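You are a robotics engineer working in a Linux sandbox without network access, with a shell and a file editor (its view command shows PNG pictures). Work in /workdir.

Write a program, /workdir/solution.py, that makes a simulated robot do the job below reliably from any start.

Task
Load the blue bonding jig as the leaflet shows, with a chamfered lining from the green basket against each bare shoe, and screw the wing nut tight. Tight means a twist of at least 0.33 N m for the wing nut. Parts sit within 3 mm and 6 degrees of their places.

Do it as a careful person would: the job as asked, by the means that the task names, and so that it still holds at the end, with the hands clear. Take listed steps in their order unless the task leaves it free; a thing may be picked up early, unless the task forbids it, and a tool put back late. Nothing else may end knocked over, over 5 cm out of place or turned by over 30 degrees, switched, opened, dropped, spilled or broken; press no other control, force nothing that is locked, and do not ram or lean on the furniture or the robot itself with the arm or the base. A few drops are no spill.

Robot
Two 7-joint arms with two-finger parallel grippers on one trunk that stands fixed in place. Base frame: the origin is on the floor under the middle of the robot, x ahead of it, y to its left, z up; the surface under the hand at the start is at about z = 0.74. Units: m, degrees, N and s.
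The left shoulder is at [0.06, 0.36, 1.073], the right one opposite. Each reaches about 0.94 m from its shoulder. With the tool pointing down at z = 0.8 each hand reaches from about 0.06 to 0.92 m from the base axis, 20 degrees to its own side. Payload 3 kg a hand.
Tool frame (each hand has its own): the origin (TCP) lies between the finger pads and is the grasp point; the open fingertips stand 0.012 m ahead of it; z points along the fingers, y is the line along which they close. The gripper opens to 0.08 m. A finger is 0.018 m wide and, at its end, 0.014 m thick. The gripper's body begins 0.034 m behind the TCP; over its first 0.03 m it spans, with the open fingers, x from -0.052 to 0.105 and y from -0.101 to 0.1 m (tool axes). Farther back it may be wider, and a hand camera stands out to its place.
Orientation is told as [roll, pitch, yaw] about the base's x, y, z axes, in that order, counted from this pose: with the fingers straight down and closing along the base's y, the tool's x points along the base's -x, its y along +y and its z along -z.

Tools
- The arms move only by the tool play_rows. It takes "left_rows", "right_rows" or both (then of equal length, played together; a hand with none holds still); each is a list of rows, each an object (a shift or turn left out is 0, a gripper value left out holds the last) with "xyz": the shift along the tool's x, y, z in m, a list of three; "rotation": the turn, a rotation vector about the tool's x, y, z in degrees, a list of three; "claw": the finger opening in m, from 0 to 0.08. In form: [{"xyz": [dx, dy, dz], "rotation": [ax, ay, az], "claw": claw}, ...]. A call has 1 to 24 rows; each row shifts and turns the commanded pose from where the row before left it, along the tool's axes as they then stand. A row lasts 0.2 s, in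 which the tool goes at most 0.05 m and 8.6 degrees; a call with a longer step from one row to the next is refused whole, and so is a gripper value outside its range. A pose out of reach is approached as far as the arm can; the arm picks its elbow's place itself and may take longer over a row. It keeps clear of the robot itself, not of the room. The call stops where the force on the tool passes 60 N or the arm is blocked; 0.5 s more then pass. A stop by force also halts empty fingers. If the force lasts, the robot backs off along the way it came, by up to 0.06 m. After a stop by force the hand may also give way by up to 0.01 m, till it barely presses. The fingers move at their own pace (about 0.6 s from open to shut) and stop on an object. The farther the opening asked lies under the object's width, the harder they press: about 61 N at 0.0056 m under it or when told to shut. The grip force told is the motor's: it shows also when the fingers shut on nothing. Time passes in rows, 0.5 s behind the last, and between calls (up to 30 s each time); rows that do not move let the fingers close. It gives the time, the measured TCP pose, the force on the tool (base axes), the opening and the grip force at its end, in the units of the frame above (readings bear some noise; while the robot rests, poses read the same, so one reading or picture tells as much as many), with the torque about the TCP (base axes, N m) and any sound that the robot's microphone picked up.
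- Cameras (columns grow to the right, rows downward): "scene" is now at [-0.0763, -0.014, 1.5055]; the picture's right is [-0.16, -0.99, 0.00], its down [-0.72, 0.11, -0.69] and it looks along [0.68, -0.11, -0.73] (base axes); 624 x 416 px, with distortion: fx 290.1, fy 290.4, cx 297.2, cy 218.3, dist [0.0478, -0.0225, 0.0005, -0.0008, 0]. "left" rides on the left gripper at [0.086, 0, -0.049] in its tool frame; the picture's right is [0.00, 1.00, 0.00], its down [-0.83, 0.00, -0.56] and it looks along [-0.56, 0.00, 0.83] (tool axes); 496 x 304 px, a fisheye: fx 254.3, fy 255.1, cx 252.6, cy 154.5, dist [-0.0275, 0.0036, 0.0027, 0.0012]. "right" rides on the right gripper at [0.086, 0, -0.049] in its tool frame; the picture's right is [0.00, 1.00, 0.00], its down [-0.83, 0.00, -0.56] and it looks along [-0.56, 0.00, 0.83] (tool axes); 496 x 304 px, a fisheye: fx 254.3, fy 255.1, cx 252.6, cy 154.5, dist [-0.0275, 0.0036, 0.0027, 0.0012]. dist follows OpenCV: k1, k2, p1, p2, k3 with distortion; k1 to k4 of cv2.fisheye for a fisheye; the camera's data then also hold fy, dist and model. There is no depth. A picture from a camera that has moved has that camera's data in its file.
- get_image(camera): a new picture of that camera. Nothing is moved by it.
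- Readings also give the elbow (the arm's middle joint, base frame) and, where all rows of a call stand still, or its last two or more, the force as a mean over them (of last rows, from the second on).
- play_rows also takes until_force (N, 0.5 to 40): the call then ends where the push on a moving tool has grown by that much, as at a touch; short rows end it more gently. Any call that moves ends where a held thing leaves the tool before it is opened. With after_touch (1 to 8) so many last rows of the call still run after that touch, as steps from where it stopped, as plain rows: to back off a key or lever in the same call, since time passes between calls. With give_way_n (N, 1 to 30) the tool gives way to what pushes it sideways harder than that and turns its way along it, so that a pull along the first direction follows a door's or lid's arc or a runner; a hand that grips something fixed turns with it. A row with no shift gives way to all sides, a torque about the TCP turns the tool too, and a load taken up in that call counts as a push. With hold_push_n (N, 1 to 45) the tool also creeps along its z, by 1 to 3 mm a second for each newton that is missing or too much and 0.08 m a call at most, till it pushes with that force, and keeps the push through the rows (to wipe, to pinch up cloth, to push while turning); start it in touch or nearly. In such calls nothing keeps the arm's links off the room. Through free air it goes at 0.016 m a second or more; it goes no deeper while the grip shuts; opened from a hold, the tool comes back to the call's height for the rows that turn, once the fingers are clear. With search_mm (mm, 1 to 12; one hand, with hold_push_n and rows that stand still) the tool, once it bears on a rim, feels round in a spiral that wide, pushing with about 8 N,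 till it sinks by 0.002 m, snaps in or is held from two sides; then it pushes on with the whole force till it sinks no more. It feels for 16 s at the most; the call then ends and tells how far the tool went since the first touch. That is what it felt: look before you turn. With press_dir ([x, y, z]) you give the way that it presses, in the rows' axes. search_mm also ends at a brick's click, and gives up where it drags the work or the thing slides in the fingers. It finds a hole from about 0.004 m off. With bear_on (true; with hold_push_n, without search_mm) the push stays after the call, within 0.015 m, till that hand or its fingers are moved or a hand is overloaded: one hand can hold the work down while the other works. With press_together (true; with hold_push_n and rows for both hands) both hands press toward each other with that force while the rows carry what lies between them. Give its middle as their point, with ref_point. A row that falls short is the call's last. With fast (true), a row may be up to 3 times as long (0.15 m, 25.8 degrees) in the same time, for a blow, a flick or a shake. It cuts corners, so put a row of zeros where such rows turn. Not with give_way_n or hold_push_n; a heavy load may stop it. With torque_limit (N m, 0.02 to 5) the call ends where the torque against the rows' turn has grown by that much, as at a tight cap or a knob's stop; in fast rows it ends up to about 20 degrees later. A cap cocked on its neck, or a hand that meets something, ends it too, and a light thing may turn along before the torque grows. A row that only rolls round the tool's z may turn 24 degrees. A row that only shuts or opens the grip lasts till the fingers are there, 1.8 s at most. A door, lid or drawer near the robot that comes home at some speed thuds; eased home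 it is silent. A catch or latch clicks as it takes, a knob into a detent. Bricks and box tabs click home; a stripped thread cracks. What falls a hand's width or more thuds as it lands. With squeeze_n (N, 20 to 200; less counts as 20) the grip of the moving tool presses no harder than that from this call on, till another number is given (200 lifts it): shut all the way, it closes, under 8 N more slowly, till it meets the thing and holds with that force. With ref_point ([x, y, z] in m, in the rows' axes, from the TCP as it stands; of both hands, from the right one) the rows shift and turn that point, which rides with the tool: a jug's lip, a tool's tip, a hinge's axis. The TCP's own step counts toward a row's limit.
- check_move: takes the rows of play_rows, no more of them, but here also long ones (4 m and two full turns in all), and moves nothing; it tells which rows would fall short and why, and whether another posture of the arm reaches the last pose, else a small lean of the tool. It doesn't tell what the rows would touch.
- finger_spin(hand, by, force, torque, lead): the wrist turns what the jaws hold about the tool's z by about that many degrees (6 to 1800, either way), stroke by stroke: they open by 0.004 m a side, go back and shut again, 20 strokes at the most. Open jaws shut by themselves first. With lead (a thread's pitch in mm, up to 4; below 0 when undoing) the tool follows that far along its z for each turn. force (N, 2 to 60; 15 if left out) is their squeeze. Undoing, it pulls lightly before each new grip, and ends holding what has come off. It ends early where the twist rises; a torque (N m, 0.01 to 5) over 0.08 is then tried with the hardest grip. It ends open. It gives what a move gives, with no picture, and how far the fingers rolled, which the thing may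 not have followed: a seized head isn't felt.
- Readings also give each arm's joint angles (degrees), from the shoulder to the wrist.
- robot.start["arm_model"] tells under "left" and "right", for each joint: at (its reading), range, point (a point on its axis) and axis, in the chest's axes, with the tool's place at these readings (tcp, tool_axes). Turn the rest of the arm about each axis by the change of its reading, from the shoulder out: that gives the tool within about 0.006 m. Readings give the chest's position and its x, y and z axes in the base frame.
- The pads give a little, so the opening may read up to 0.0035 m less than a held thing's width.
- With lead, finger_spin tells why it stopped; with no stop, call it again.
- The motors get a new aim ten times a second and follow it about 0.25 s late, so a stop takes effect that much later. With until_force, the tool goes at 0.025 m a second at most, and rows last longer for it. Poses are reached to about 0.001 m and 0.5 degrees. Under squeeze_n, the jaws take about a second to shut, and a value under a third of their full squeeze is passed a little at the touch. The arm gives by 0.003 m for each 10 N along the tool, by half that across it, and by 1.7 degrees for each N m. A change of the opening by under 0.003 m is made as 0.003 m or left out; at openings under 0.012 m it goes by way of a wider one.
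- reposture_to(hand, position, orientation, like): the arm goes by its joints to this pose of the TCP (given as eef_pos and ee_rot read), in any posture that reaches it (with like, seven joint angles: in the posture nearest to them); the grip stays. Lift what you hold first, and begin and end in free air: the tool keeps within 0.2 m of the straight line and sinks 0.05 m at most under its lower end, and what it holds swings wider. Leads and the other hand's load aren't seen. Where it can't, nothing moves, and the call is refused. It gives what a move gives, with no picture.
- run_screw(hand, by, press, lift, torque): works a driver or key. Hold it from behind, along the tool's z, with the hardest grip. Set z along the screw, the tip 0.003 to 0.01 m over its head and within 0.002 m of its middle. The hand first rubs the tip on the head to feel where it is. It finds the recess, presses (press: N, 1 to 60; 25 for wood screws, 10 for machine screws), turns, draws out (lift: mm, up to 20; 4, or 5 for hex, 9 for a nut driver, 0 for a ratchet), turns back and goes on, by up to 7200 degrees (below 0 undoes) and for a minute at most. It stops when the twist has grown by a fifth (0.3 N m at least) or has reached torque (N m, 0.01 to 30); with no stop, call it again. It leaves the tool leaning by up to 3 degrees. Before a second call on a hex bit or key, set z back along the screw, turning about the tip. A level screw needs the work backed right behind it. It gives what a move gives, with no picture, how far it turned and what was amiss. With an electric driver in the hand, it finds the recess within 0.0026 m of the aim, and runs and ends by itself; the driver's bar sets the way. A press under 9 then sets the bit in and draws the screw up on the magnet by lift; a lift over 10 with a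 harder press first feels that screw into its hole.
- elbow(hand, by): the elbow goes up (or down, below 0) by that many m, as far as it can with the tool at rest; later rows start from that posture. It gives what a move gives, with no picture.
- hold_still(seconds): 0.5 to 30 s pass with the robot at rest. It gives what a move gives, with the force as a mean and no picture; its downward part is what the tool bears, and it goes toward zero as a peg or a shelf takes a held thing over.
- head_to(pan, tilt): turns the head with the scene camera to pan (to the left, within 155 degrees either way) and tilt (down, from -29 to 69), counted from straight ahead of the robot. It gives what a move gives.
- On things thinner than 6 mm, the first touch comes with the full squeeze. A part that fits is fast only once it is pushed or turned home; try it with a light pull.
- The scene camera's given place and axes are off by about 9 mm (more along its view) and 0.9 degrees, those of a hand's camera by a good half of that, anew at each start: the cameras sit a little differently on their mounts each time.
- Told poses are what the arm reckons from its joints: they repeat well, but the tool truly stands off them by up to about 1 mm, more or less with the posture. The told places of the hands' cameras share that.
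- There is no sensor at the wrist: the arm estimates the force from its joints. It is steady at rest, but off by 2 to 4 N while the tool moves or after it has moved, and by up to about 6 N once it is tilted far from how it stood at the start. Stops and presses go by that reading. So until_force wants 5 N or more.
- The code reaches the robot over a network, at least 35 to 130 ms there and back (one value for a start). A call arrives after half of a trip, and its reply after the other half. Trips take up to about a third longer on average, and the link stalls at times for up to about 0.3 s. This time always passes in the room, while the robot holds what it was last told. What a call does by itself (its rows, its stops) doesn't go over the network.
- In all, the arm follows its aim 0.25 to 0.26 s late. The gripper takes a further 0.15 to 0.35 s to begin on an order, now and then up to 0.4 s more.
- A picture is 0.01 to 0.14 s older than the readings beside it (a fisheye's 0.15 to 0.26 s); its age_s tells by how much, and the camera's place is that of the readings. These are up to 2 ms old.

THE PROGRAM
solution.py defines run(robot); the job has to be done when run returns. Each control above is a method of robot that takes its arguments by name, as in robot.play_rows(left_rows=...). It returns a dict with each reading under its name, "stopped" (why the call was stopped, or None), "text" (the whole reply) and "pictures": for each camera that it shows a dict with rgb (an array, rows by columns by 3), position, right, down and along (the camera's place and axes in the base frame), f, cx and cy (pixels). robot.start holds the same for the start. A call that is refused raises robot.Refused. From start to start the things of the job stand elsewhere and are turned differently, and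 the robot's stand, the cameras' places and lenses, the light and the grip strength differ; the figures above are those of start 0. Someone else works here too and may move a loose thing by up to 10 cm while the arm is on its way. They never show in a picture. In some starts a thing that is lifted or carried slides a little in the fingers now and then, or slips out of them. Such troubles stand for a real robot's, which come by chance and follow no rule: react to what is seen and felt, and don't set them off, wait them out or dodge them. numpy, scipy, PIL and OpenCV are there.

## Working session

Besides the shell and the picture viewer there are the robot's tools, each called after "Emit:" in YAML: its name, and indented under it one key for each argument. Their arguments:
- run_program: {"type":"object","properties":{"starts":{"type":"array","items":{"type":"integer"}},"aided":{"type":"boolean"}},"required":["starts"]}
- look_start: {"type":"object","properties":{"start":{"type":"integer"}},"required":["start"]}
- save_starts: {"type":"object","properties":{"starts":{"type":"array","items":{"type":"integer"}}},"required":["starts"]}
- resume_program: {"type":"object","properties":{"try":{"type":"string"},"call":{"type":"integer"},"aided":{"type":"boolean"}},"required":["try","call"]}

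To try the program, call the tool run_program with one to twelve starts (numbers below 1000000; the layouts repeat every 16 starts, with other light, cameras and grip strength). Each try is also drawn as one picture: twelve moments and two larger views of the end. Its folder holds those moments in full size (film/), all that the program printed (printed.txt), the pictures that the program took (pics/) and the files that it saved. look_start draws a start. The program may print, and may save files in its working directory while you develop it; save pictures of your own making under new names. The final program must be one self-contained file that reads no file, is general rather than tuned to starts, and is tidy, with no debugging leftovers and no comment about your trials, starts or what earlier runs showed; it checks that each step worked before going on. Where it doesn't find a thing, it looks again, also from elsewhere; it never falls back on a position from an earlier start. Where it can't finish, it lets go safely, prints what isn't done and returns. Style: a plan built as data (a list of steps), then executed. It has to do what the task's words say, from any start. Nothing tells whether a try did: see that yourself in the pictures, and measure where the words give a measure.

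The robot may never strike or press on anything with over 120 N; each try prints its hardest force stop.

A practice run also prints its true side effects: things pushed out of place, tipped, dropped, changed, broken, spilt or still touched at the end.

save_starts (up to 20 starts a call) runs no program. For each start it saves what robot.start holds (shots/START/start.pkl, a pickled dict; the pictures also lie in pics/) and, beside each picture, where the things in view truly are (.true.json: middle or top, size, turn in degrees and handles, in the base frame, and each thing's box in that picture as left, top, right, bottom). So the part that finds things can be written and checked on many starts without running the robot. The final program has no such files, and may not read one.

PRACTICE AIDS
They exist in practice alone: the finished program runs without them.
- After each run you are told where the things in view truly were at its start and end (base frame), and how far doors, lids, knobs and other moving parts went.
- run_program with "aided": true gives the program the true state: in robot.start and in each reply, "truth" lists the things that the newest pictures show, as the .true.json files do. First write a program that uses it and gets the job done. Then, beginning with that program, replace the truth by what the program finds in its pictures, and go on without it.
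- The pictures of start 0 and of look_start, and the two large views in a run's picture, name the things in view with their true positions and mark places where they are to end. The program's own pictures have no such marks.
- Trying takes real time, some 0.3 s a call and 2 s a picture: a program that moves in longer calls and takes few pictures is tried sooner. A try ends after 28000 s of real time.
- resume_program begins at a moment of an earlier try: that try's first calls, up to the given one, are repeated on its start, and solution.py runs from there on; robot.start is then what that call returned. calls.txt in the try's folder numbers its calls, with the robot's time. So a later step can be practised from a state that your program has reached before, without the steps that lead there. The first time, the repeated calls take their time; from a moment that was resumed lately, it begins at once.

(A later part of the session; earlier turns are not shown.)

Emit:
run_program:
  starts: [3,13]
  aided: true

```text
start 3: the program ran to its end; ended at 8 s after 3 calls; force stops 0; side effects: none; picture: runs/025_start3/film.png
truly, at the start (base frame, m): clamp ring middle [0.567, -0.209, 0.748], turned 20.0 degrees; spreader cone middle [0.651, 0.012, 0.754], turned 90.0 degrees; chamfered lining middle [0.494, 0.206, 0.754], turned -22.0 degrees; bare clutch shoe middle [0.37, -0.128, 0.751], turned -116.0 degrees; chamfered lining middle [0.549, 0.201, 0.754], turned -15.0 degrees; bare clutch shoe middle [0.424, -0.227, 0.751], turned -97.0 degrees; chamfered lining middle [0.599, 0.176, 0.754], turned -8.0 degrees; bare clutch shoe middle [0.33, -0.221, 0.751], turned -162.0 degrees; thick washer middle [0.341, 0.02, 0.755], turned 89.0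 degrees; wing nut middle [0.695, -0.064, 0.752], turned 39.0 degrees; green basket middle [0.55, 0.195, 0.779], turned -16.0 degrees; leaflet middle [0.851, 0.004, 0.873], turned -87.0 degrees; red-taped bundle middle [0.496, -0.36, 0.751], turned 79.0 degrees; washer rest middle [0.341, 0.02, 0.747], turned -91.0 degrees; blue-taped bundle middle [0.617, -0.41, 0.751], turned -99.0 degrees
truly, at the end (base frame, m): clamp ring middle [0.567, -0.209, 0.748], turned 20.0 degrees; spreader cone middle [0.651, 0.012, 0.754], turned 90.0 degrees; chamfered lining middle [0.494, 0.206, 0.754], turned -22.0 degrees; bare clutch shoe middle [0.37, -0.128, 0.751], turned -116.0 degrees; chamfered lining middle [0.549, 0.201, 0.754], turned -15.0 degrees; bare clutch shoe middle [0.424, -0.227, 0.751], turned -97.0 degrees; chamfered lining middle [0.599, 0.176, 0.754], turned -8.0 degrees; bare clutch shoe middle [0.33, -0.221, 0.751], turned -162.0 degrees; thick washer middle [0.341, 0.02, 0.755], turned 89.0 degrees; wing nut middle [0.695, -0.064, 0.752], turned 39.0 degrees; brown mailer front wall middle [0.371, -0.649, 0.742], turned to 0.0 degrees (shut 90.0, open 0.0); brown mailer right front ear middle [0.374, -0.768, 0.742], turned to -0.0 degrees (shut 90.0, open 0.0); brown mailer left front ear middle [0.371, -0.53, 0.742], turned to -0.0 degrees (shut 90.0, open 0.0); brown mailer middle [0.459, -0.648, 0.742], turned -89.0 degrees; brown mailer right outer wall middle [0.46, -0.773, 0.742], turned to 0.0 degrees (shut 90.0, open 0.0); brown mailer left outer wall middle [0.457, -0.523, 0.742], turned to 0.0 degrees (shut 90.0, open 0.0)
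truly, parts that move: brown mailer front wall turns from 90 (shut) to 0 (open) degrees: 0 at the start, 0 to 0 on the way, 0 at the end; brown mailer right front ear turns from 90 (shut) to 0 (open) degrees: -0 at the start, -0 to -0 on the way, -0 at the end; brown mailer left front ear turns from 90 (shut) to 0 (open) degrees: -0 at the start, -0 to -0 on the way, -0 at the end; brown mailer right outer wall turns from 90 (shut) to 0 (open) degrees: 0 at the start, 0 to 0 on the way, 0 at the end; brown mailer left outer wall turns from 90 (shut) to 0 (open) degrees: 0 at the start, 0 to 0 on the way, 0 at the end
Traceback (most recent call last):
  File "solution.py", line 1911, in run
    if not job.carry_out(*step):
           ~~~~~~~~~~~~~^^^^^^^
  File "solution.py", line 1796, in carry_out
    getattr(self, action)(*arguments)
    ~~~~~~~~~~~~~~~~~~~~~^^^^^^^^^^^^
  File "solution.py", line 1389, in get_bearings
    self.map_room()
    ~~~~~~~~~~~~~^^
  File "solution.py", line 1401, in map_room
CRASH  = scan(self.scene, Map(jig, 0.5, 0.004), BASKET, BASKETS.tint, np.eye(4), bench.table, np.arange(0, 180, 3), 1)
             ~~~~^^^^^^^^^^^^^^^^^^^^^^^^^^^^^^^^^^^^^^^^^^^^^^^^^^^^^^^^^^^^^^^^^^^^^^^^^^^^^^^^^^^^^^^^^^^^^^^^^^^^^^^^^
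TypeError: scan() takes 7 positional arguments but 8 were given

start 13: the program ran to its end; ended at 7 s after 3 calls; force stops 0; side effects: none; picture: runs/025_start13/film.png
truly, at the start (base frame, m): clamp ring middle [0.836, -0.004, 0.752], turned -117.0 degrees; spreader cone middle [0.659, 0.195, 0.759], turned 93.0 degrees; chamfered lining middle [0.391, 0.173, 0.758], turned 41.0 degrees; bare clutch shoe middle [0.649, -0.043, 0.755], turned 115.0 degrees; chamfered lining middle [0.421, 0.22, 0.758], turned 48.0 degrees; bare clutch shoe middle [0.698, -0.12, 0.755], turned -42.0 degrees; chamfered lining middle [0.465, 0.254, 0.758], turned 55.0 degrees; bare clutch shoe middle [0.766, -0.158, 0.755], turned -41.0 degrees; thick washer middle [0.496, 0.045, 0.759], turned 129.0 degrees; wing nut middle [0.735, 0.135, 0.757], turned 8.0 degrees; green basket middle [0.425, 0.218, 0.783], turned 47.0 degrees; washer rest middle [0.496, 0.045, 0.751], turned -51.0 degrees
truly, at the end (base frame, m): clamp ring middle [0.836, -0.004, 0.752], turned -117.0 degrees; spreader cone middle [0.659, 0.195, 0.759], turned 93.0 degrees; chamfered lining middle [0.391, 0.173, 0.758], turned 41.0 degrees; bare clutch shoe middle [0.649, -0.043, 0.755], turned 115.0 degrees; chamfered lining middle [0.421, 0.22, 0.758], turned 48.0 degrees; bare clutch shoe middle [0.698, -0.12, 0.755], turned -42.0 degrees; chamfered lining middle [0.465, 0.254, 0.758], turned 55.0 degrees; bare clutch shoe middle [0.766, -0.158, 0.755], turned -41.0 degrees; thick washer middle [0.496, 0.045, 0.759], turned 129.0 degrees; wing nut middle [0.735, 0.135, 0.757], turned 8.0 degrees; door lever middle [0.546, 0.872, 1.026], turned to -0.0 degrees (shut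 0.0, open 40.0); door middle [0.332, 1.067, 1.004], turned to 0.0 degrees (shut 0.0, open 100.0)
truly, parts that move: door lever turns from 0 (shut) to 40 (open) degrees: -0 at the start, -0 to -0 on the way, -0 at the end; door turns from 0 (shut) to 100 (open) degrees: 0 at the start, 0 to 0 on the way, 0 at the end
Traceback (most recent call last):
  File "solution.py", line 1911, in run
    if not job.carry_out(*step):
           ~~~~~~~~~~~~~^^^^^^^
  File "solution.py", line 1796, in carry_out
    getattr(self, action)(*arguments)
    ~~~~~~~~~~~~~~~~~~~~~^^^^^^^^^^^^
  File "solution.py", line 1389, in get_bearings
    self.map_room()
    ~~~~~~~~~~~~~^^
  File "solution.py", line 1401, in map_room
CRASH  = scan(self.scene, Map(jig, 0.5, 0.004), BASKET, BASKETS.tint, np.eye(4), bench.table, np.arange(0, 180, 3), 1)
             ~~~~^^^^^^^^^^^^^^^^^^^^^^^^^^^^^^^^^^^^^^^^^^^^^^^^^^^^^^^^^^^^^^^^^^^^^^^^^^^^^^^^^^^^^^^^^^^^^^^^^^^^^^^^^
TypeError: scan() takes 7 positional arguments but 8 were given
```

```bash
cd /workdir && cat build.sh && wc -l dev/p*.py && cat dev/p8_job.py
```

```text
#!/bin/bash
cd /workdir; cat dev/p[0-9]*_*.py dev/devrun.py dev/$1.py > solution.py
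if [ -n "$2" ]; then sed -i "s/^RESUME = None/RESUME = ('$2', $3)/" solution.py; python -c "
import pickle; print('resume call', pickle.load(open('runs/$2/log.pkl','rb'))['states'][$3][0])"; fi
python -c "import solution"
  212 dev/p1_geom.py
   35 dev/p2_models.py
  195 dev/p3_vision.py
  220 dev/p4_find.py
  209 dev/p5_hand.py
  148 dev/p6_kinds.py
  276 dev/p7_bench.py
  520 dev/p8_job.py
 1815 total


# ---------------------------------------------------------------- doing the job

HOVER, ATTEMPTS, WOUND_BACK = 55.0, 10, 140.0
LOOSE_PARTS_HEIGHT, CLUTTER_HEIGHT = 0.029, 0.048


@dataclass
class Way:
    """How a part gets to a seat: grasp is the tool's pose at the grip, held the part's pose in the tool."""
    hand: Hand
    grip: Grip
    part: Part
    grasp: np.ndarray
    held: np.ndarray
    seat: np.ndarray


class Job:
    def __init__(self, robot):
        self.robot, self.bench = robot, Bench()
        self.hands = [Hand(robot, "right"), Hand(robot, "left")]
        self.active, self.scene = None, None
        self.way, self.holding = None, False
        self.failures = []          # ways that ended in trouble

    # ------------------------------------------------------------ getting about

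    def travel(self, hand, goal, load=None, opening=None):
        """Rise, cross at the least height that clears everything, and come down on the goal."""
        bench, start, boxes = self.bench, hand.aim, hand_boxes(max(hand.opening, opening or 0), 0)
        if load is not None:
            boxes = np.concatenate([boxes, [[load.min(0), load.max(0)]]])
        clouds = bench.clouds(margin=7.0)

        def clear(pose):
            unseen = LOOSE_PARTS_HEIGHT if bench.from_stud(pose[:3, 3]) < 0.26 else CLUTTER_HEIGHT
            return (np.isfinite(hand.strain(pose, 12)) and lowest(pose, boxes) > bench.table + unseen
                    and lowest(pose, BODY_BOXES) > bench.table + CLUTTER_HEIGHT and np.isfinite(crowding(pose, boxes, clouds)))

        bearing = hand.bearing((start[:3, 3] + goal[:3, 3]) / 2)
        detours = [[]] + [[tool_pose((*(hand.shoulder[:2] + polar(away, bearing)), 0), yaw_and_tilt(like)[0])]
                          for away in (0.55, 0.42) for like in (start, goal)]
        for detour, height in itertools.product(detours, bench.table + np.arange(0.06 if load is None else 0.044, 0.33, 0.009)):
            stops = [raised(pose, max(height - pose[2, 3], 0) / MM) for pose in (start, *detour, goal)]
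            if all(map(clear, stops)) and all(clear(p) for a, b in zip(stops, stops[1:]) for p in hand.path(a, b, 15)):
                hand.move(*stops, goal, stride=STRIDE if load is None else LOADED_STRIDE, opening=opening)
                return
        raise Trouble(f"the {hand.side} hand has no clear way")

    def unwind(self, hand):
        """Bring an arm that has wound itself up back to its first posture, high over the table."""
        if hand.wound_up():
            with suppress(Trouble):
                self.travel(hand, hand.home)
            hand.move(raised(hand.aim, max(hand.home[2, 3] - 0.05 - hand.aim[2, 3], 0) / MM))
            hand.reposture()
            print("DBG unwound", hand.joints)

    def use(self, hand):
        """Make this the hand at work: the other one goes aside, and this one's camera is calibrated."""
        if self.active:
            self.unwind(self.active)
        if self.active not in (None, hand):
            self.travel(self.active, self.active.park)
        self.active = hand
        if not hand.calibrated:
            self.calibrate(hand)

    def viewpoint(self, hand, target, distance, yaw, pitch):
        """The cost and the pose of the best look at a target, near this heading (from the arm's) and pitch."""
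        poses = [(0.03 * abs(y) + 0.1 * abs(p) + hand.strain(pose), pose)
                 for y in (0, 25, -25, 50, -50) for p in (0, -10, -20, -30, -40) if pitch + p > -26
                 for pose in [hand.looking_at(target, distance, hand.bearing(target) + yaw + y, pitch + p)]]
        boxes, clouds = hand_boxes(OPEN), self.bench.clouds(margin=15.0)
        return cheapest(poses, lambda pose: crowding(pose, boxes, clouds)
                        if lowest(pose, boxes) > self.bench.table + 0.088 else np.inf)

    # ------------------------------------------------------------ finding things

    def get_bearings(self):
        """Put both arms aside and find the jig, the basket and the leaflets with the head's camera."""
        for hand in self.hands:
            hand.move(hand.park, opening=OPEN)
        pan, tilt = self.robot.start["head pan, tilt"]
        for turned in (0, 30, -30, 60, -60):
            if turned:
                self.robot.head_to(pan=pan + turned, tilt=tilt)
            self.scene = View(self.robot.get_image(camera="scene")["pictures"]["scene"])
            jig = find_blue_plate(self.scene, Map((0.6, 0), 0.7, 0.003), TABLE_GUESS + PLATE_THICK * MM)
            if jig is not None:
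                self.bench.set_jig(jig)
                self.map_room()
                return
        raise Trouble("the blue jig was not found")

    def map_room(self):
        """Place the basket and the leaflets by the head's picture, shifted so that its jig falls on the known one."""
        bench, jig = self.bench, self.bench.jig[:3, 3]
        shown = find_blue_plate(self.scene, Map(jig, 0.2, 0.003), jig[2])
        if shown is not None:
            self.scene.pose = shift(*(jig - shown[:3, 3])) @ self.scene.pose
        beyond = np.linalg.norm(jig[:2] - self.scene.pose[:2, 3])
        bench.boards = find_boards(self.scene, Map(jig, 0.8, 0.003), bench.table, beyond)
        guess, = scan(self.scene, Map(jig, 0.5, 0.004), BASKET, BASKETS.tint, np.eye(4), bench.table, np.arange(0, 180, 3), 1)
        bench.basket = Part(BASKETS, guess)

    def calibrate(self, hand):
        """Look at the jig from several sides to learn where it is and how the hand's camera truly sits."""
        bench, first = self.bench, not any(h.calibrated for h in self.hands)
        views, spotted, guess = [], [], bench.jig
        for distance, yaw, pitch in ((0.21, 0, 25), (0.17, -75, 22), (0.17, 0, -15), (0.17, 75, 22), (0.17, 60, -5),
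                                     (0.19, -45, 0), (0.24, 30, 15), (0.24, -30, 15)):
            pose = self.viewpoint(hand, guess[:3, 3] + 0.01 * UP, distance, yaw, pitch)[1]
            if pose is None or len(views) == 5:
                continue
            self.travel(hand, pose, opening=OPEN)
            view = hand.look()
            unsure = first and not views
            if unsure:
                plate = find_blue_plate(view, Map(guess[:3, 3], 0.16, 0.002), guess[2, 3])
                guess = guess if plate is None else plate
            others = [(p.kind.shape, p.pose) for p in bench.placed]
            support, jig = spot_jig(view, guess, others, (0, 90, 180, 270) if unsure else (0,))
            if support > 0.6:
                views, spotted, guess = views + [view], spotted + [jig], level(jig)
        if len(views) < 3:
            raise Trouble(f"the {hand.side} camera does not make out the jig")
        hand.mount, jig = calibrate(views, spotted)
        hand.calibrated = True
        print("DBG calibrated", hand.side, len(views), as_six(hand.mount), as_six(jig))
        if first:
            bench.set_jig(jig)
            self.map_room()

    def take_stock(self):
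        self.use(self.hands[0])
        self.survey({BASKETS: 1}, self.bench.basket.middle)
        self.survey({SHOES: 3, RINGS: 1, CONES: 1, WASHERS: 1, NUTS: 1})

    def look_at(self, spot, distance, yaw, pitch):
        """A view of a spot by the hand that has it easier, or None if neither gets there."""
        looks = [(cost + 4 * (hand is not self.active), hand, pose) for hand in self.hands
                 for cost, pose in [self.viewpoint(hand, spot, distance, yaw, pitch)] if pose is not None]
        if looks:
            _, hand, pose = min(looks, key=lambda look: look[0])
            self.use(hand)
            with suppress(Trouble):
                self.travel(hand, pose, opening=OPEN)
                return hand.look()
        return None

    def survey(self, wanted, near=None):
        """Look over the table, outward from a place, till as many of each kind are known as wanted."""
        bench = self.bench
        missing = lambda: [kind for kind, count in wanted.items() if len(bench.known(kind)) < count]
        away = bench.jig[:3, 3] - bench.basket.middle
        spots = bench.spots_round(bench.jig[:3, 3] + 0.13 * away / np.linalg.norm(away) if near is None else near)
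        for yaw, distance in ((0, 0.27), (60, 0.22), (-60, 0.22)):
            views = []
            for spot in spots[:40 if yaw == 0 else 9]:
                if not missing():
                    return
                if not any(view.shows_well(spot) for view in views) and (view := self.look_at(spot, distance, yaw, 22)):
                    views.append(view)
                    for kind in missing():
                        bench.notice(view, kind)
                    print("DBG survey", spot, [(p.kind.name, round(p.quality, 2)) for p in bench.loose])

    def search(self):
        """Look for the part that has gone astray: round its last place from three sides, then all over the table."""
        bench, lost = self.bench, self.bench.astray
        for spot in bench.spots_round(lost.middle)[:9]:
            views = [view for yaw in (-50, 0, 50) if (view := self.look_at(spot, 0.22, yaw, 22 - abs(yaw) / 3))]
            for leanings in ([np.eye(4)], [turn(*polar(20, way)) for way in range(0, 360, 60)]):
                if bench.astray and len(views) > 1:
                    bench.notice_fallen(views, spot, leanings)
            for view in views:
                if bench.astray:
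                    bench.notice(view, lost.kind)
            if not bench.astray:
                return
        self.survey({lost.kind: len(bench.known(lost.kind)) + 1}, lost.middle)
        bench.astray = None

    def find(self, kind):
        """The parts of a kind to choose from; one that lies on the jig goes first."""
        bench = self.bench
        if bench.astray:
            self.search()
        elif not bench.known(kind):
            self.survey({kind: 1}, bench.basket.middle if kind is LININGS else None)
        if not bench.known(kind):
            raise Hopeless(f"no {kind.name} was found")
        return [part for part in bench.known(kind) if bench.from_stud(part.cloud).min() < 0.065] or bench.known(kind)

    # ------------------------------------------------------------ choosing a way

    def grasp_cost(self, hand, grip, part, grasp):
        boxes = hand_boxes(grip.opening, grip.width)
        cost = self.bench.table_cost(grasp, boxes) + 0.1 * hand.strain(raised(grasp, HOVER), 8)
        if not np.isfinite(cost) or gap(grasp, BODY_BOXES, part.cloud) < 4:
            return np.inf
        if part.tumbled and min(gap(raised(grasp, by), hand_boxes(grip.opening), part.cloud) for by in (0, 6, 12)) < 0.5:
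            return np.inf
        for failed in self.failures:
            cost += 3 * (failed.hand is hand) * np.exp(-np.sum((as_six(inv(failed.grasp) @ grasp) / 25) ** 2))
        return cost + crowding(grasp, boxes, self.bench.clouds(without=part))

    def release(self, grip, part, tool):
        """The cost of letting a part go with the tool at this pose, and how far (mm) above it that has to be."""
        bench, fall, boxes = self.bench, part.kind.fall, hand_boxes(grip.loose, grip.width)
        if not np.isfinite(bench.table_cost(raised(tool, fall), boxes)):
            return np.inf, fall
        clouds = bench.clouds(without=part)
        cost = lambda by, clouds: bench.table_cost(raised(tool, by), boxes) + crowding(raised(tool, by), boxes, clouds)
        free = lambda by: np.isfinite(cost(by, clouds))
        low, high = 0.0, 0.0 if free(0) else fall
        if not free(high):
            return np.inf, fall
        while high - low > 0.6:
            low, high = (low, (low + high) / 2) if free((low + high) / 2) else ((low + high) / 2, high)
        return 0.12 * high + cost(high, clouds[:-1]), high

    def best_seat(self, hand, grip, part, seats, twist):
        """The cost of putting a held part on the easiest of the seats, and that seat; the wrist is now at this twist."""
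        twist, weight = (WOUND_BACK, 0.05) if part.kind is NUTS else (twist, 0.003)
        ends = [(hand.strain(seat @ grip.pose()), seat) for place in seats for seat in part.kind.spun(place)]
        ends = [(cost + weight * abs(hand.twist(seat @ grip.pose()) - twist), seat) for cost, seat in ends if np.isfinite(cost)]
        return cheapest(ends, lambda seat: self.release(grip, part, seat @ grip.pose())[0])

    def choose(self, grips, parts, seats):
        """The easiest way to bring one of the parts to one of the seats, or None."""
        ways = {}

        def effort(option):
            hand, grip = option
            grasps = [(hand.strain(grasp) + 0.12 * abs(roll), (part, grasp)) for part in parts for roll in grip.rolls
                      for grasp in part.kind.spun(part.pose) @ grip.pose(roll)]
            taking, taken = cheapest(grasps, lambda item: self.grasp_cost(hand, grip, *item))
            if taken is None:
                return np.inf
            putting, seat = self.best_seat(hand, grip, taken[0], seats, hand.twist(taken[1]))
            ways[option] = Way(hand, grip, *taken, inv(grip.pose()), seat)
            return taking + putting

        cost, option = cheapest([(1.5 * (hand is not self.active) + 1.5 * (not hand.calibrated) + grip.cost, (hand, grip))
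                                 for hand in self.hands for grip in grips], effort)
        print("DBG choose", round(cost, 1), option[0].side, as_six(option[1].tips)[:3], option[1].opening, "lean", *(round(lean(p)) for p in (ways[option].part.pose, ways[option].seat, ways[option].grasp @ DOWN, ways[option].seat @ option[1].pose() @ DOWN))) if option and parts[0].quality else 0
        return ways.get(option)

    def plan(self, kind, seats):
        """A way to a seat on the jig or, where there is none, to a better place on the table; and which it is."""
        parts = self.find(kind)
        upright = [part for part in parts if lean(part.pose) < 10]
        way = (kind is LININGS and self.choose(kind.grips, upright, seats[:1])) or self.choose(kind.grips, upright, seats)
        if way:
            return way, True
        for part in parts:
            for places in self.bench.free_places(part):
                while way := self.choose([*kind.grips, *kind.other_grips], [part], places):
                    if lean(way.seat) > 1 or self.choose(kind.grips, [Part(kind, way.seat)], seats):
                        return way, False
                    places = [place for place in places if misfit(kind, place, way.seat)[1] > 1]
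        self.bench.lose(parts[0])
        raise Trouble(f"no hand can bring the {kind.name} to its seat")

    # ------------------------------------------------------------ taking and putting

    def approach(self, kind, seats):
        """Bring a hand over a part that is still where it was seen; returns its way and whether that leads to the jig."""
        for _ in range(5):
            way, direct = self.plan(kind, seats)
            self.way, hand, grip, part = way, way.hand, way.grip, way.part
            self.use(hand)
            before = part.pose
            self.travel(hand, raised(way.grasp, HOVER), opening=grip.opening)
            if self.bench.look_again(hand.look(), part):
                way.grasp = part.pose @ inv(before) @ way.grasp
                if max(misfit(kind, part.pose, before)) < 15 and np.isfinite(self.grasp_cost(hand, grip, part, way.grasp)):
                    return way, direct
        raise Trouble(f"the {kind.name} is not where it was seen")

    def pick(self, way):
        """Take a part; from here on its place counts as unknown, till it is seen again."""
        hand, grip, part, name = way.hand, way.grip, way.part, way.part.kind.name
        hold = inv(part.pose) @ way.grasp
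        top = (part.cloud[:, 2].max() - lowest(way.grasp, hand_boxes(grip.opening))) / MM
        hand.move(raised(way.grasp, top + 5), stride=15)
        self.bench.lose(part)
        if not self.bench.look_closely(hand.look(), part):
            raise Trouble(f"the {name} has moved")
        hand.trim(raised(part.pose @ hold, top + 3))
        left = hand.lower((hand.pose[2, 3] - (part.pose @ hold)[2, 3]) / MM)
        print("DBG grasp off", as_six(inv(part.pose @ hold) @ hand.pose), left)
        if left > 1.5:
            raise Trouble(f"the fingers met something at the {name}")
        hand.grip(grip.width - 8)
        print("DBG width", hand.opening)
        if not grip.holds(hand.opening):
            raise Trouble(f"the grip missed the {name}")
        self.holding = True
        hand.move(raised(hand.aim, 22), stride=5)
        self.check_hold(way)

    def check_hold(self, way):
        """Feel whether the part is still in the fingers; if not, it lies somewhere on the way since it was last felt."""
        part, now = self.bench.astray, way.hand.pose @ way.held
        if not way.grip.holds(way.hand.opening):
            part.pose = shift(*(now - part.pose)[:3, 3] / 2) @ part.pose
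            raise Trouble(f"the {part.kind.name} slipped from the fingers")
        part.pose = now

    def carry_to(self, way, height):
        self.travel(way.hand, raised(way.seat @ inv(way.held), height), load=carry(way.held, way.part.kind.shape.points))
        self.check_hold(way)

    def see_hold(self, way):
        """Measure how the part sits in the fingers; returns the view and whether the part shows in it."""
        view = way.hand.look()
        held = self.bench.held_in(view, way.part.kind, way.grip)
        way.held = way.held if held is None else held
        return view, held is not None

    def line_up(self, way):
        """Measure the held part against the jig and bring it just over its seat; returns the tool's seated pose."""
        hand, kind = way.hand, way.part.kind
        for _ in range(3):
            view, seen = self.see_hold(way)
            if not seen:
                raise Trouble(f"the {kind.name} is not seen in the fingers")
            jig = self.bench.jig_in(view, [(kind.shape, view.tool @ way.held)])
            goal = level(jig) @ inv(self.bench.jig) @ way.seat @ inv(way.held)
            off = as_six(inv(goal) @ raised(hand.pose, (goal[2, 3] - hand.pose[2, 3]) / MM))
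            print("DBG line up", as_six(inv(self.bench.jig) @ jig), off)
            if np.linalg.norm(off[:3]) < 3 and np.linalg.norm(off[3:]) < 4:
                break
            hand.move(raised(goal, kind.entry + 8), stride=NEAR_STRIDE)
        hand.trim(raised(goal, kind.entry + 3))
        self.check_hold(way)
        return goal

    def put_on_jig(self, way):
        hand, kind = way.hand, way.part.kind
        for _ in range(4):
            goal = self.line_up(way)
            above = lambda: (hand.pose[2, 3] - goal[2, 3]) / MM
            fall = self.release(way.grip, way.part, goal)[1]
            left = hand.lower(above() - fall - 0.3, until=12)
            print("DBG lowered", fall, left, above(), hand.force)
            if above() < kind.fall + 0.8:
                break
            hand.move(raised(goal, kind.entry + 8), stride=5)
        else:
            raise Trouble(f"the {kind.name} does not go onto its seat")
        self.let_go(hand, way.grip)

    def let_go(self, hand, grip):
        hand.grip(grip.loose)
        self.holding = False
        hand.move(raised(hand.aim, 15), stride=5)
        hand.move(raised(hand.aim, HOVER - 15), opening=OPEN)

    def set_aside(self, way):
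        """Set the part down on the table, to take it anew."""
        hand = way.hand
        self.carry_to(way, 30)
        self.see_hold(way)
        goal = way.seat @ inv(way.held)
        hand.move(raised(goal, 28), stride=NEAR_STRIDE)
        hand.lower(28 - self.release(way.grip, way.part, goal)[1])
        self.let_go(hand, way.grip)

    def fetch(self, kind, seats):
        """Take a part with a grip that brings it to a free seat; on the way it may be set down and taken anew."""
        for _ in range(4):
            way, direct = self.approach(kind, self.bench.free_seats(kind, seats))
            self.pick(way)
            if direct:
                self.carry_to(way, kind.entry + 9)
                return way
            self.set_aside(way)
        raise Trouble(f"no grip brings the {kind.name} to its seat")

    def confirm(self, hand, kind, seat):
        """Check, from more sides if in doubt, that a part sits on its seat; one that is seen off it counts as loose again."""
        bench, seen = self.bench, []
        for yaw in (None, 50, -50):
            pose = None if yaw is None else self.viewpoint(hand, carry(seat, kind.shape.middle), 0.16, yaw, 5)[1]
            if pose is not None:
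                self.travel(hand, pose, opening=OPEN)
            part, (distance, angle) = bench.seated_in(hand.look(), kind, seat)
            print("DBG seated", kind.name, round(part.quality, 2), as_six(inv(seat) @ part.pose), distance, angle)
            if part.quality > 0.45 and distance < 3.5 and angle < 5:
                bench.placed.append(Part(kind, seat, part.quality))
                bench.astray = None
                return
            seen.append(part)
        part = max(seen, key=lambda part: part.quality)
        if part.quality > 0.6:
            bench.add(part)
        raise Trouble(f"the {kind.name} is not on its seat")

    def load(self, kind, seats):
        """Put a part on a free seat, unless one that slipped from the fingers has fallen onto it."""
        for part, seat in itertools.product(self.find(kind), self.bench.free_seats(kind, seats)):
            if max(misfit(kind, part.pose, seat)) < 4:
                self.bench.lose(part)
                self.confirm(self.active, kind, seat)
                return
        way = self.fetch(kind, seats)
        self.put_on_jig(way)
        self.confirm(way.hand, kind, way.seat)

    # ------------------------------------------------------------ the wing nut

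    def start_thread(self, kind, seats):
        """Set the nut on the stud and give it its first turn under a light push."""
        way = self.fetch(kind, seats)
        hand = way.hand
        for _ in range(4):
            goal = self.line_up(way)
            above = lambda: (hand.pose[2, 3] - goal[2, 3]) / MM
            hand.lower(above() - THREAD_LENGTH + 3)
            print("DBG nut touch", above())
            if above() < THREAD_LENGTH + 2.2:
                break
            hand.move(raised(goal, kind.entry + 8), stride=5)
        else:
            raise Trouble("the wing nut does not go onto the stud")
        stud, start, stroke = (hand.pose @ way.held)[:3, 3], raised(hand.aim, -1.5), hand.twist(hand.aim) + 90
        stopped = hand.play([about(stud, turn(z=-angle)) @ raised(start, -PITCH * angle / 360)
                             for angle in np.linspace(0, stroke, int(stroke / SWING) + 2)], torque_limit=TIGHT / 2)
        print("DBG nut started", above(), stopped, hand.force, hand.moment)
        nut = shift(*way.seat[:3, 3]) @ shift(z=above() * MM) @ turn(z=heading(hand.pose @ way.held))
        self.let_go(hand, way.grip)
        self.confirm(hand, kind, nut)

    def tighten(self):
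        """Turn the nut by its hub, half a turn a stroke, till the twist has risen twice at the seat."""
        hand, bench, nut = self.active, self.bench, self.bench.placed[-1]
        seat, wide = bench.jig @ shift(z=NUT_SEAT * MM), BY_THE_WINGS.opening
        tools = [nut.pose @ turn(z=angle) @ BY_THE_HUB.pose() for angle in (0, 180)]
        tool = min(tools, key=lambda pose: abs(hand.twist(pose) - 40))
        self.travel(hand, raised(tool, 24), opening=wide)
        if hand.lower((hand.pose[2, 3] - tool[2, 3]) / MM) > 2:
            raise Trouble("the fingers met something at the wing nut")
        hand.trim(tool)
        height, stops = (nut.pose[2, 3] - seat[2, 3]) / MM, 0
        while stops < 2:
            if height < -4.5:
                raise Trouble("the wing nut does not come tight")
            hand.grip(0)
            if abs(hand.opening - BY_THE_HUB.width) > 3:
                raise Trouble("the grip missed the wing nut")
            before = hand.twist(hand.pose)
            stopped = hand.roll(60 if stops else before + 90, 2.6 if stops else 23 if height > 4 else SWING,
                                PITCH * (height > 0), torque_limit=TIGHT)
            stroke = before - hand.twist(hand.pose)
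            print("DBG stroke", round(height, 1), round(stroke), hand.force, hand.moment, round(hand.opening, 1))
            if stopped and "torque" not in stopped:
                raise Trouble(f"the turn was held up: {stopped}")
            height, stops = height - PITCH * stroke / 360, stops + 1 if stopped else 0
            nut.pose = about(seat[:3, 3], turn(z=-stroke)) @ raised(nut.pose, -PITCH * stroke / 360)
            if stops < 2 and hand.twist(hand.pose) < -45:
                hand.grip(wide)
                hand.roll(-180)
        self.let_go(hand, BY_THE_WINGS)
        bench.placed.remove(nut)
        part, (distance, angle) = bench.seated_in(hand.look(), NUTS, shift(*seat[:3, 3]) @ turn(z=heading(nut.pose)))
        bench.placed.append(part)
        print("DBG tight", round(part.quality, 2), as_six(inv(seat) @ part.pose), distance, angle)

    # ------------------------------------------------------------ carrying out the plan

    def recover(self):
        """After a trouble: set down what the hand still holds, and bring the hand into free air."""
        hand, way, holding = self.active, self.way, self.holding
        self.way, self.holding = None, False
        self.failures += [way] if way else []
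        if hand is None:
            return
        hand.move(raised(hand.aim, 10 if holding else 0), stride=5)
        if holding and way.grip.holds(hand.opening):
            seats = (self.best_seat(hand, way.grip, way.part, places, hand.twist(hand.aim))[1]
                     for places in self.bench.free_places(way.part))
            way.seat = next((seat for seat in seats if seat is not None), way.part.pose)
            self.set_aside(way)
        else:
            hand.grip(hand.opening + 10)
            hand.move(raised(hand.aim, max(self.bench.table + 0.11 - hand.aim[2, 3], 0.005) / MM), stride=NEAR_STRIDE)

    def carry_out(self, action, *arguments):
        """Do one step of the plan, with new attempts after troubles; returns whether it is done."""
        troubled = False
        for _ in range(ATTEMPTS):
            try:
                if troubled:
                    self.recover()
                getattr(self, action)(*arguments)
                self.way = None
                return True
            except (Trouble, self.robot.Refused) as trouble:
                print(f"Trouble: {trouble}.")
                troubled = True
                if isinstance(trouble, Hopeless):
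                    break
        return False

    def withdraw(self):
        """Let go of everything and put the arm aside."""
        for _ in range(3):
            try:
                self.recover()
                if self.active:
                    self.travel(self.active, self.active.park, opening=OPEN)
                return
            except (Trouble, self.robot.Refused) as trouble:
                print(f"Trouble: {trouble}.")
```

```bash
cd /workdir && cat dev/p7_bench.py
```

```text
# ---------------------------------------------------------------- what is known of the bench

TABLE_GUESS, BASKET_FLOOR, GOOD, FAIR = 0.74, 3.0, 1.17, 0.92
BASKET_WALLS = MM * np.vstack(
    [np.c_[wall, np.full(len(wall), z)] for z in (10, 25, 40, 55, 66, 76)
     for wall in [np.vstack(rounded(116 + z * 0.32, 70 + z * 0.3, 25))[::7]]]
    + [np.c_[rim, np.full(len(rim), z)] for z in (66, 76) for rim in [np.vstack(rounded(147, 100, 28))[::7]]])


def level(pose):
    return shift(*pose[:3, 3]) @ turn(z=heading(pose))


def misfit(kind, pose, wanted):
    """How far a part is from a pose: the distance of its middle (mm) and the angle (degrees) that matters."""
    off = inv(wanted) @ pose
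    angle = np.hypot(lean(off), wrap(heading(off), kind.period) if kind.period else 0)
    return np.linalg.norm(carry(off, kind.shape.middle) - kind.shape.middle) / MM, angle


class Bench:
    """The jig, the table, the parts on both, and the other things that the hands must keep off."""

    def __init__(self):
        self.jig, self.table, self.basket, self.rest = None, TABLE_GUESS, None, None
        self.boards, self.loose, self.placed = [], [], []
        self.ground = []            # places that are known to be on the table
        self.astray = None          # a part that has left its known place, where it was last seen or felt

    # ------------------------------------------------------------ room

    def set_jig(self, pose):
        self.jig, self.table = level(pose), pose[2, 3] - (PLATE_THICK + 0.4) * MM

    def from_stud(self, points):
        return np.linalg.norm(points[..., :2] - self.jig[:2, 3], axis=-1)

    def bodies(self, without=None):
        """What may hide a thing from a camera."""
        return [(JIG, self.jig)] + [part.body for part in self.placed + self.loose if part is not without]

    def clouds(self, without=None, margin=0.0):
        """What a hand must keep off, each with its margin; the jig with its load comes last."""
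        clouds = [(board, 12.0) for board in self.boards]
        if self.basket:
            clouds.append((carry(self.basket.pose, BASKET_WALLS), 4.0))
        if self.rest is not None:
            clouds.append((carry(self.rest, REST.cloud), 0.7))
        clouds += [(p.cloud, 1.5) for p in self.loose if p is not without]
        work = [carry(self.jig, JIG.cloud)] + [p.cloud for p in self.placed if p is not without]
        return [(points, max(least, margin)) for points, least in clouds + [(np.vstack(work), 0.7)]]

    def table_cost(self, tool, boxes):
        """What it costs to have the hand this low; infinite where it comes too close to the table."""
        body = (lowest(tool, BODY_BOXES) - self.table) / MM
        return 0.1 * max(45 - body, 0) if body > 8 and lowest(tool, boxes) > self.table + 2 * MM else np.inf

    def in_basket(self, point):
        return bool(self.basket) and bool(np.all(np.abs(carry(inv(self.basket.pose), point)[:2]) < [0.125, 0.08]))

    def behind_boards(self, point):
        return any(cKDTree(board[:, :2]).query(point[:2])[0] < 0.02 or
                   np.cross(board[-1] - board[0], point - board[0])[2] > 0 for board in
                   (b[b[:, 2] < self.table + MM] for b in self.boards))

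    def spots_round(self, place):
        """Spots on the table to look at, those nearest to a place first."""
        spots = np.r_[place[:2], self.table] + grid(450, 450, 0, step=150)
        return [spot for spot in sorted(spots, key=lambda spot: np.linalg.norm(spot - place) + 0.1 * self.from_stud(spot))
                if self.from_stud(spot) < 0.55 and not self.behind_boards(spot)]

    def free_seats(self, kind, seats):
        """The seats that hold no part of this kind yet, those next to the basket first."""
        seats = [self.jig @ seat for seat in seats]
        seats = [seat for seat in seats if all(misfit(kind, p.pose, seat)[0] > 15 for p in self.placed if p.kind is kind)]
        return sorted(seats, key=lambda seat: np.linalg.norm(carry(seat, kind.shape.middle) - self.basket.middle))

    def free_places(self, part):
        """Lists of poses at which a part could be set down, well inside the table and clear of other things."""
        kind, hollows = part.kind, [carry(self.basket.pose, grid(100, 60, 0, step=20)), *(p.middle for p in self.known(RINGS))]
        taken = cKDTree(np.vstack([points for points, _ in self.clouds(without=part)] + hollows)[:, :2])
        ground = np.vstack([*self.ground, carry(self.jig, JIG.points), carry(self.basket.pose, BASKET_WALLS)])
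        hull = cv2.convexHull(ground[:, :2].astype(np.float32))
        spots = np.r_[self.jig[:2, 3], self.table] + grid(240, 240, 0, step=15)
        inland = np.array([cv2.pointPolygonTest(hull, tuple(spot[:2]), True) for spot in spots])
        room = taken.query(spots[:, :2])[0] - np.linalg.norm(kind.shape.points - kind.shape.middle, axis=1).max()
        merit = np.minimum(room, 0.06) + 0.6 * np.minimum(inland, 0.05) - 0.2 * self.from_stud(spots)
        merit[(room < 0.008) | (inland < -0.01) | (self.from_stud(spots) > 0.24)] = -np.inf
        best = []
        while len(best) < 3 and np.isfinite(merit.max()):
            best.append(spots[merit.argmax()])
            merit[np.linalg.norm(spots - best[-1], axis=1) < 0.09] = -np.inf
        for tilt, spot in itertools.product(kind.tilts, best):
            poses = [shift(*spot) @ turn(z=yaw) @ kind.lying(turn(y=tilt)) for yaw in range(0, kind.period or 1, 30)]
            yield [pose for pose in poses if abs(pose[0, 2]) < 0.6]

    # ------------------------------------------------------------ parts that lie about

    def known(self, kind):
        if kind is BASKETS:
            return [self.basket] if self.basket.quality else []
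        return [part for part in self.loose if part.kind is kind]

    def forget(self, kind):
        self.loose = [part for part in self.loose if part.kind is not kind]

    def lose(self, part):
        self.loose.remove(part)
        self.astray = replace(part)

    def can_lie(self, part):
        """Whether a part touches the table, the jig or another part, without being sunk into the first two."""
        cloud = part.cloud
        over_table = cloud[:, 2].min() - self.table
        if over_table < -5 * MM or np.mean(JIG.holds(carry(inv(self.jig), cloud + 4 * MM * UP))) > 0.04:
            return False
        return over_table < 6 * MM or cKDTree(np.vstack([points for points, _ in self.clouds()])).query(cloud)[0].min() < 6 * MM

    def judge(self, view, part, match, others):
        """The quality of a part's fit, which is 0 if too little shows or its hue is wrong."""
        kind = part.kind
        thing, ground = colours(view, *part.body, others)
        standing_out = np.dot(kind.tint, thing - ground)
        right_hue = all(low < hue < high for hue, (low, high) in zip(thing[1:], kind.hues))
        too_pale = kind.hues != GREY and standing_out < 0.25 * any(kind.tint)
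        if match.count < 0.35 * len(kind.shape.points) or not right_hue or too_pale:
            return 0.0
        outline = best_shift(view, kind.shape, [part.pose], np.zeros((1, 3)), [*others, *view.fingers], 1.0)[0]
        return match.support() + outline + 0.5 * np.clip(standing_out, 0, 1)

    def fit(self, views, guess, others, reaches):
        """Fit a part in some views, also trying the poses that it is easily mistaken for."""
        kind, shape = guess.kind, guess.kind.shape
        support = lambda pose: np.mean([Match(v, v.pose, shape, pose, [*others, *v.fingers], 2.0).support() for v in views])
        pose, matches = refine_in_all(views, *guess.body, others, guess.freedom, reaches)
        if kind.lookalikes and (first := support(pose)) > 0.4:
            other = max((pose @ change for change in kind.lookalikes), key=support)
            if support(other) > first + 0.02 * (kind is SHOES):
                pose, matches = refine_in_all(views, shape, other, others, guess.freedom, (2, 1.5))
        part = replace(guess, pose=pose)
        part.quality = np.mean(sorted(self.judge(view, part, match, others) for view, match in zip(views, matches))[-2:])
        return part

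    def examine(self, view, guess, span, others):
        """Fit a part within span (mm) of a guess."""
        turns = (0, -6, 6, -12, 12) if guess.kind.period and guess.kind is not BASKETS else (0,)
        pose = best_shift(view, guess.kind.shape, [about(guess.middle, turn(z=a)) @ guess.pose for a in turns],
                          grid(span, span, 0, step=span / 8), [*others, *view.fingers], 1.0)[1]
        return self.fit([view], replace(guess, pose=pose), others, (3, 2, 1.5))

    def notice(self, view, kind):
        """Add the parts of this kind that a view shows standing on the table or in the basket."""
        centre = view.pose[:3, 3] + view.pose[:3, 2] * (self.table - view.pose[2, 3]) / view.pose[2, 2]
        area = Map(centre, 0.27, 0.004 if kind is BASKETS else 0.0015)
        yaws = np.arange(0, kind.period, {LININGS: 7.5, SHOES: 7.5, BASKETS: 3}.get(kind, 15)) if kind.period else [0]
        for floor in kind.floors:
            for pose in scan(view, area, kind.shape, kind.tint, self.table + floor * MM, yaws,
                             {LININGS: 7, SHOES: 5, BASKETS: 1}.get(kind, 3)):
                guess = Part(kind, pose)
                if kind is LININGS and not self.in_basket(guess.middle):
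                    continue
                part = self.examine(view, guess, 12, [])
                if part.quality > GOOD and np.linalg.norm(part.middle - view.pose[:3, 3]) < 0.42:
                    self.add(part)
                    if kind is WASHERS and floor and part in self.loose and self.see_rest(view, part):
                        return

    def notice_fallen(self, views, spot, leanings):
        """Add the part that has gone astray if the views show it near a spot, whichever way up and whatever on."""
        kind, others, found = self.astray.kind, self.bodies(), []
        space = Space(views, spot, others)
        for tilt in kind.rests:
            places = [space.best_place(kind.shape, kind.lying(turn(z=yaw) @ leaning @ turn(y=tilt)))
                      for leaning in leanings for yaw in range(0, kind.period // (2 if tilt else 1) or 1, 10)]
            found += [self.fit(views, Part(kind, pose, tumbled=True), others, (4, 3, 2, 1.5))
                      for _, pose in sorted(places, key=lambda place: -place[0])[:4]]
        found = [part for part in found if self.can_lie(part)
                 and all(np.linalg.norm(part.middle - p.middle) > 0.012 for p in self.placed + self.loose if p.kind is kind)]
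        print("DBG fallen", *(f"{p.quality:.2f} {(p.middle / MM).round()} {lean(p.pose):.0f};" for p in sorted(found, key=lambda p: -p.quality)[:3]))
        part = max(found, key=lambda part: part.quality, default=None)
        if part and part.quality > GOOD:
            if lean(part.pose) < 4 and abs(part.cloud[:, 2].min() - self.table) < 2 * MM:
                part = Part(kind, shift(*part.pose[:2, 3], self.table) @ turn(z=heading(part.pose)), part.quality)
            self.add(part)

    def add(self, part):
        """Keep a sighting, unless a better one or the loaded jig has its place."""
        if part.kind is BASKETS:
            self.basket = part
            return
        rivals = [other for other in self.loose
                  if max(other.overlap(part), part.overlap(other)) > (0.5 if part.tumbled or other.tumbled else 0.2)]
        rank = lambda p: p.quality + (p.kind is CONES)
        on_plate = np.abs(carry(inv(self.jig), part.middle)[:2]).max() < PLATE * MM
        if all(rank(other) < rank(part) for other in rivals) and (part.tumbled or not on_plate):
            self.loose = [other for other in self.loose if other not in rivals] + [part]
            self.ground.append(part.middle)
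            if self.astray and self.astray.kind is part.kind and all(other.kind is not part.kind for other in rivals):
                self.astray = None

    def see_rest(self, view, washer):
        """Fit the rest under a washer; returns whether it is there."""
        others = [washer.body]
        poses = [shift(*washer.pose[:2, 3], self.table) @ turn(z=yaw) for yaw in range(0, 180, 6)]
        pose = best_shift(view, REST, poses, grid(4, 4, 0, step=2), others + view.fingers)[1]
        pose, match = refine(view, REST, pose, others, [2, 2, 0.4, 0.01, 0.01, 3])
        if match.support() > 0.55:
            self.rest = pose
        return match.support() > 0.55

    def look_again(self, view, part):
        """Bring a part's pose up to date; returns whether it is still there."""
        kind = part.kind
        seen = self.examine(view, part, 10, self.bodies(without=part))
        print("DBG again", kind.name, round(seen.quality, 2), as_six(inv(part.pose) @ seen.pose))
        if seen.quality < FAIR:
            self.lose(part)
            return False
        part.pose, part.quality = seen.pose, seen.quality
        if kind is WASHERS:
            self.see_rest(view, part)
        for other in self.loose:
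            if other is not part and np.linalg.norm(other.middle - part.middle) < 0.05:
                seen = self.examine(view, other, 6, self.bodies(without=other))
                other.pose = seen.pose if seen.quality > GOOD else other.pose
        return True

    def look_closely(self, view, part):
        """Fit a part once more, just before the grip; returns whether it is still there."""
        pose, match = refine(view, *part.body, self.bodies(without=part), np.minimum(part.freedom, 1))
        print("DBG close", round(match.support(), 2), match.count, as_six(inv(part.pose) @ pose))
        if match.support() > 0.5:
            part.pose = pose
        return match.support() > 0.4

    # ------------------------------------------------------------ parts in the hand and on the jig

    def jig_in(self, view, others):
        """The jig as this view has it, which takes up the arm's error at this pose."""
        others = [part.body for part in self.placed + self.loose] + others
        pose, match = refine(view, JIG, self.jig, others, [1.0, 1.0, 0.5, 0.15, 0.15, 0.3], (4, 3, 2, 1.5))
        return pose if match.count > 150 and match.support() > 0.45 else self.jig

    def held_in(self, view, kind, grip):
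        """The pose in the tool of a part that may have slid or turned in its grip; None if it is not seen there."""
        shape, tool = kind.shape, view.tool
        pad, gripped = tool @ shift(z=8 * MM), tool @ inv(grip.pose())
        slid = lambda x, pose: pad @ nudge(x) @ inv(pad) @ pose
        poses = [slid([0, 0, 0, 0, angle, 0], gripped) for angle in (0, -5, 5, -10, 10, -18, 18)]
        shifts = (grid(2, 1, 4) + 3 * MM * UP) @ tool[:3, :3].T
        fits = []
        for start, doubt in ((gripped, 0), (best_shift(view, shape, poses, shifts, view.fingers, 1.0)[1], 0.05)):
            x, (match,) = fit_edges(lambda x: [(view, view.pose, shape, slid(x, start), view.fingers)],
                                    [0.7, 0.4, 0.7, 1.5, 2.0, 1.5], (4, 3, 2, 1.5))
            sideways = as_six(inv(pad) @ slid(x, start) @ inv(gripped) @ pad)[0]
            fits.append((match.support() - doubt * (1 + abs(sideways)), slid(x, start)))
            print("DBG held", round(match.support(), 2), match.count, as_six(inv(pad) @ slid(x, start) @ inv(gripped) @ pad))
        support, pose = max(fits, key=lambda fit: fit[0])
        return inv(tool) @ pose if support > 0.4 else None

    def seated_in(self, view, kind, seat):
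        """The part near a seat as a view shows it, and how far it is from that seat."""
        others = self.bodies()
        if kind is NUTS:
            turned = best_shift(view, NUT, [seat @ turn(z=a) for a in range(0, 180, 4)], grid(2, 2, 2), others + view.fingers)[1]
            seat = seat @ turn(z=heading(inv(seat) @ turned))
        error = level(self.jig_in(view, [(kind.shape, seat)])) @ inv(self.jig)
        view.pose = inv(error) @ view.pose
        fits = []
        for start in (seat, best_shift(view, kind.shape, [seat], grid(4, 4, 6) + 5 * MM * UP, others + view.fingers, 1.0)[1]):
            pose, match = refine(view, kind.shape, start, others, [1.5, 1.5, 1.5, 2, 2, 2 if kind.period else 0.01], (4, 3, 2, 1.5))
            fits.append(Part(kind, pose, match.support(), tumbled=True))
        part = max(fits, key=lambda fit: fit.quality + 0.03 * (fit is fits[0]))
        return part, misfit(kind, part.pose, seat)
```

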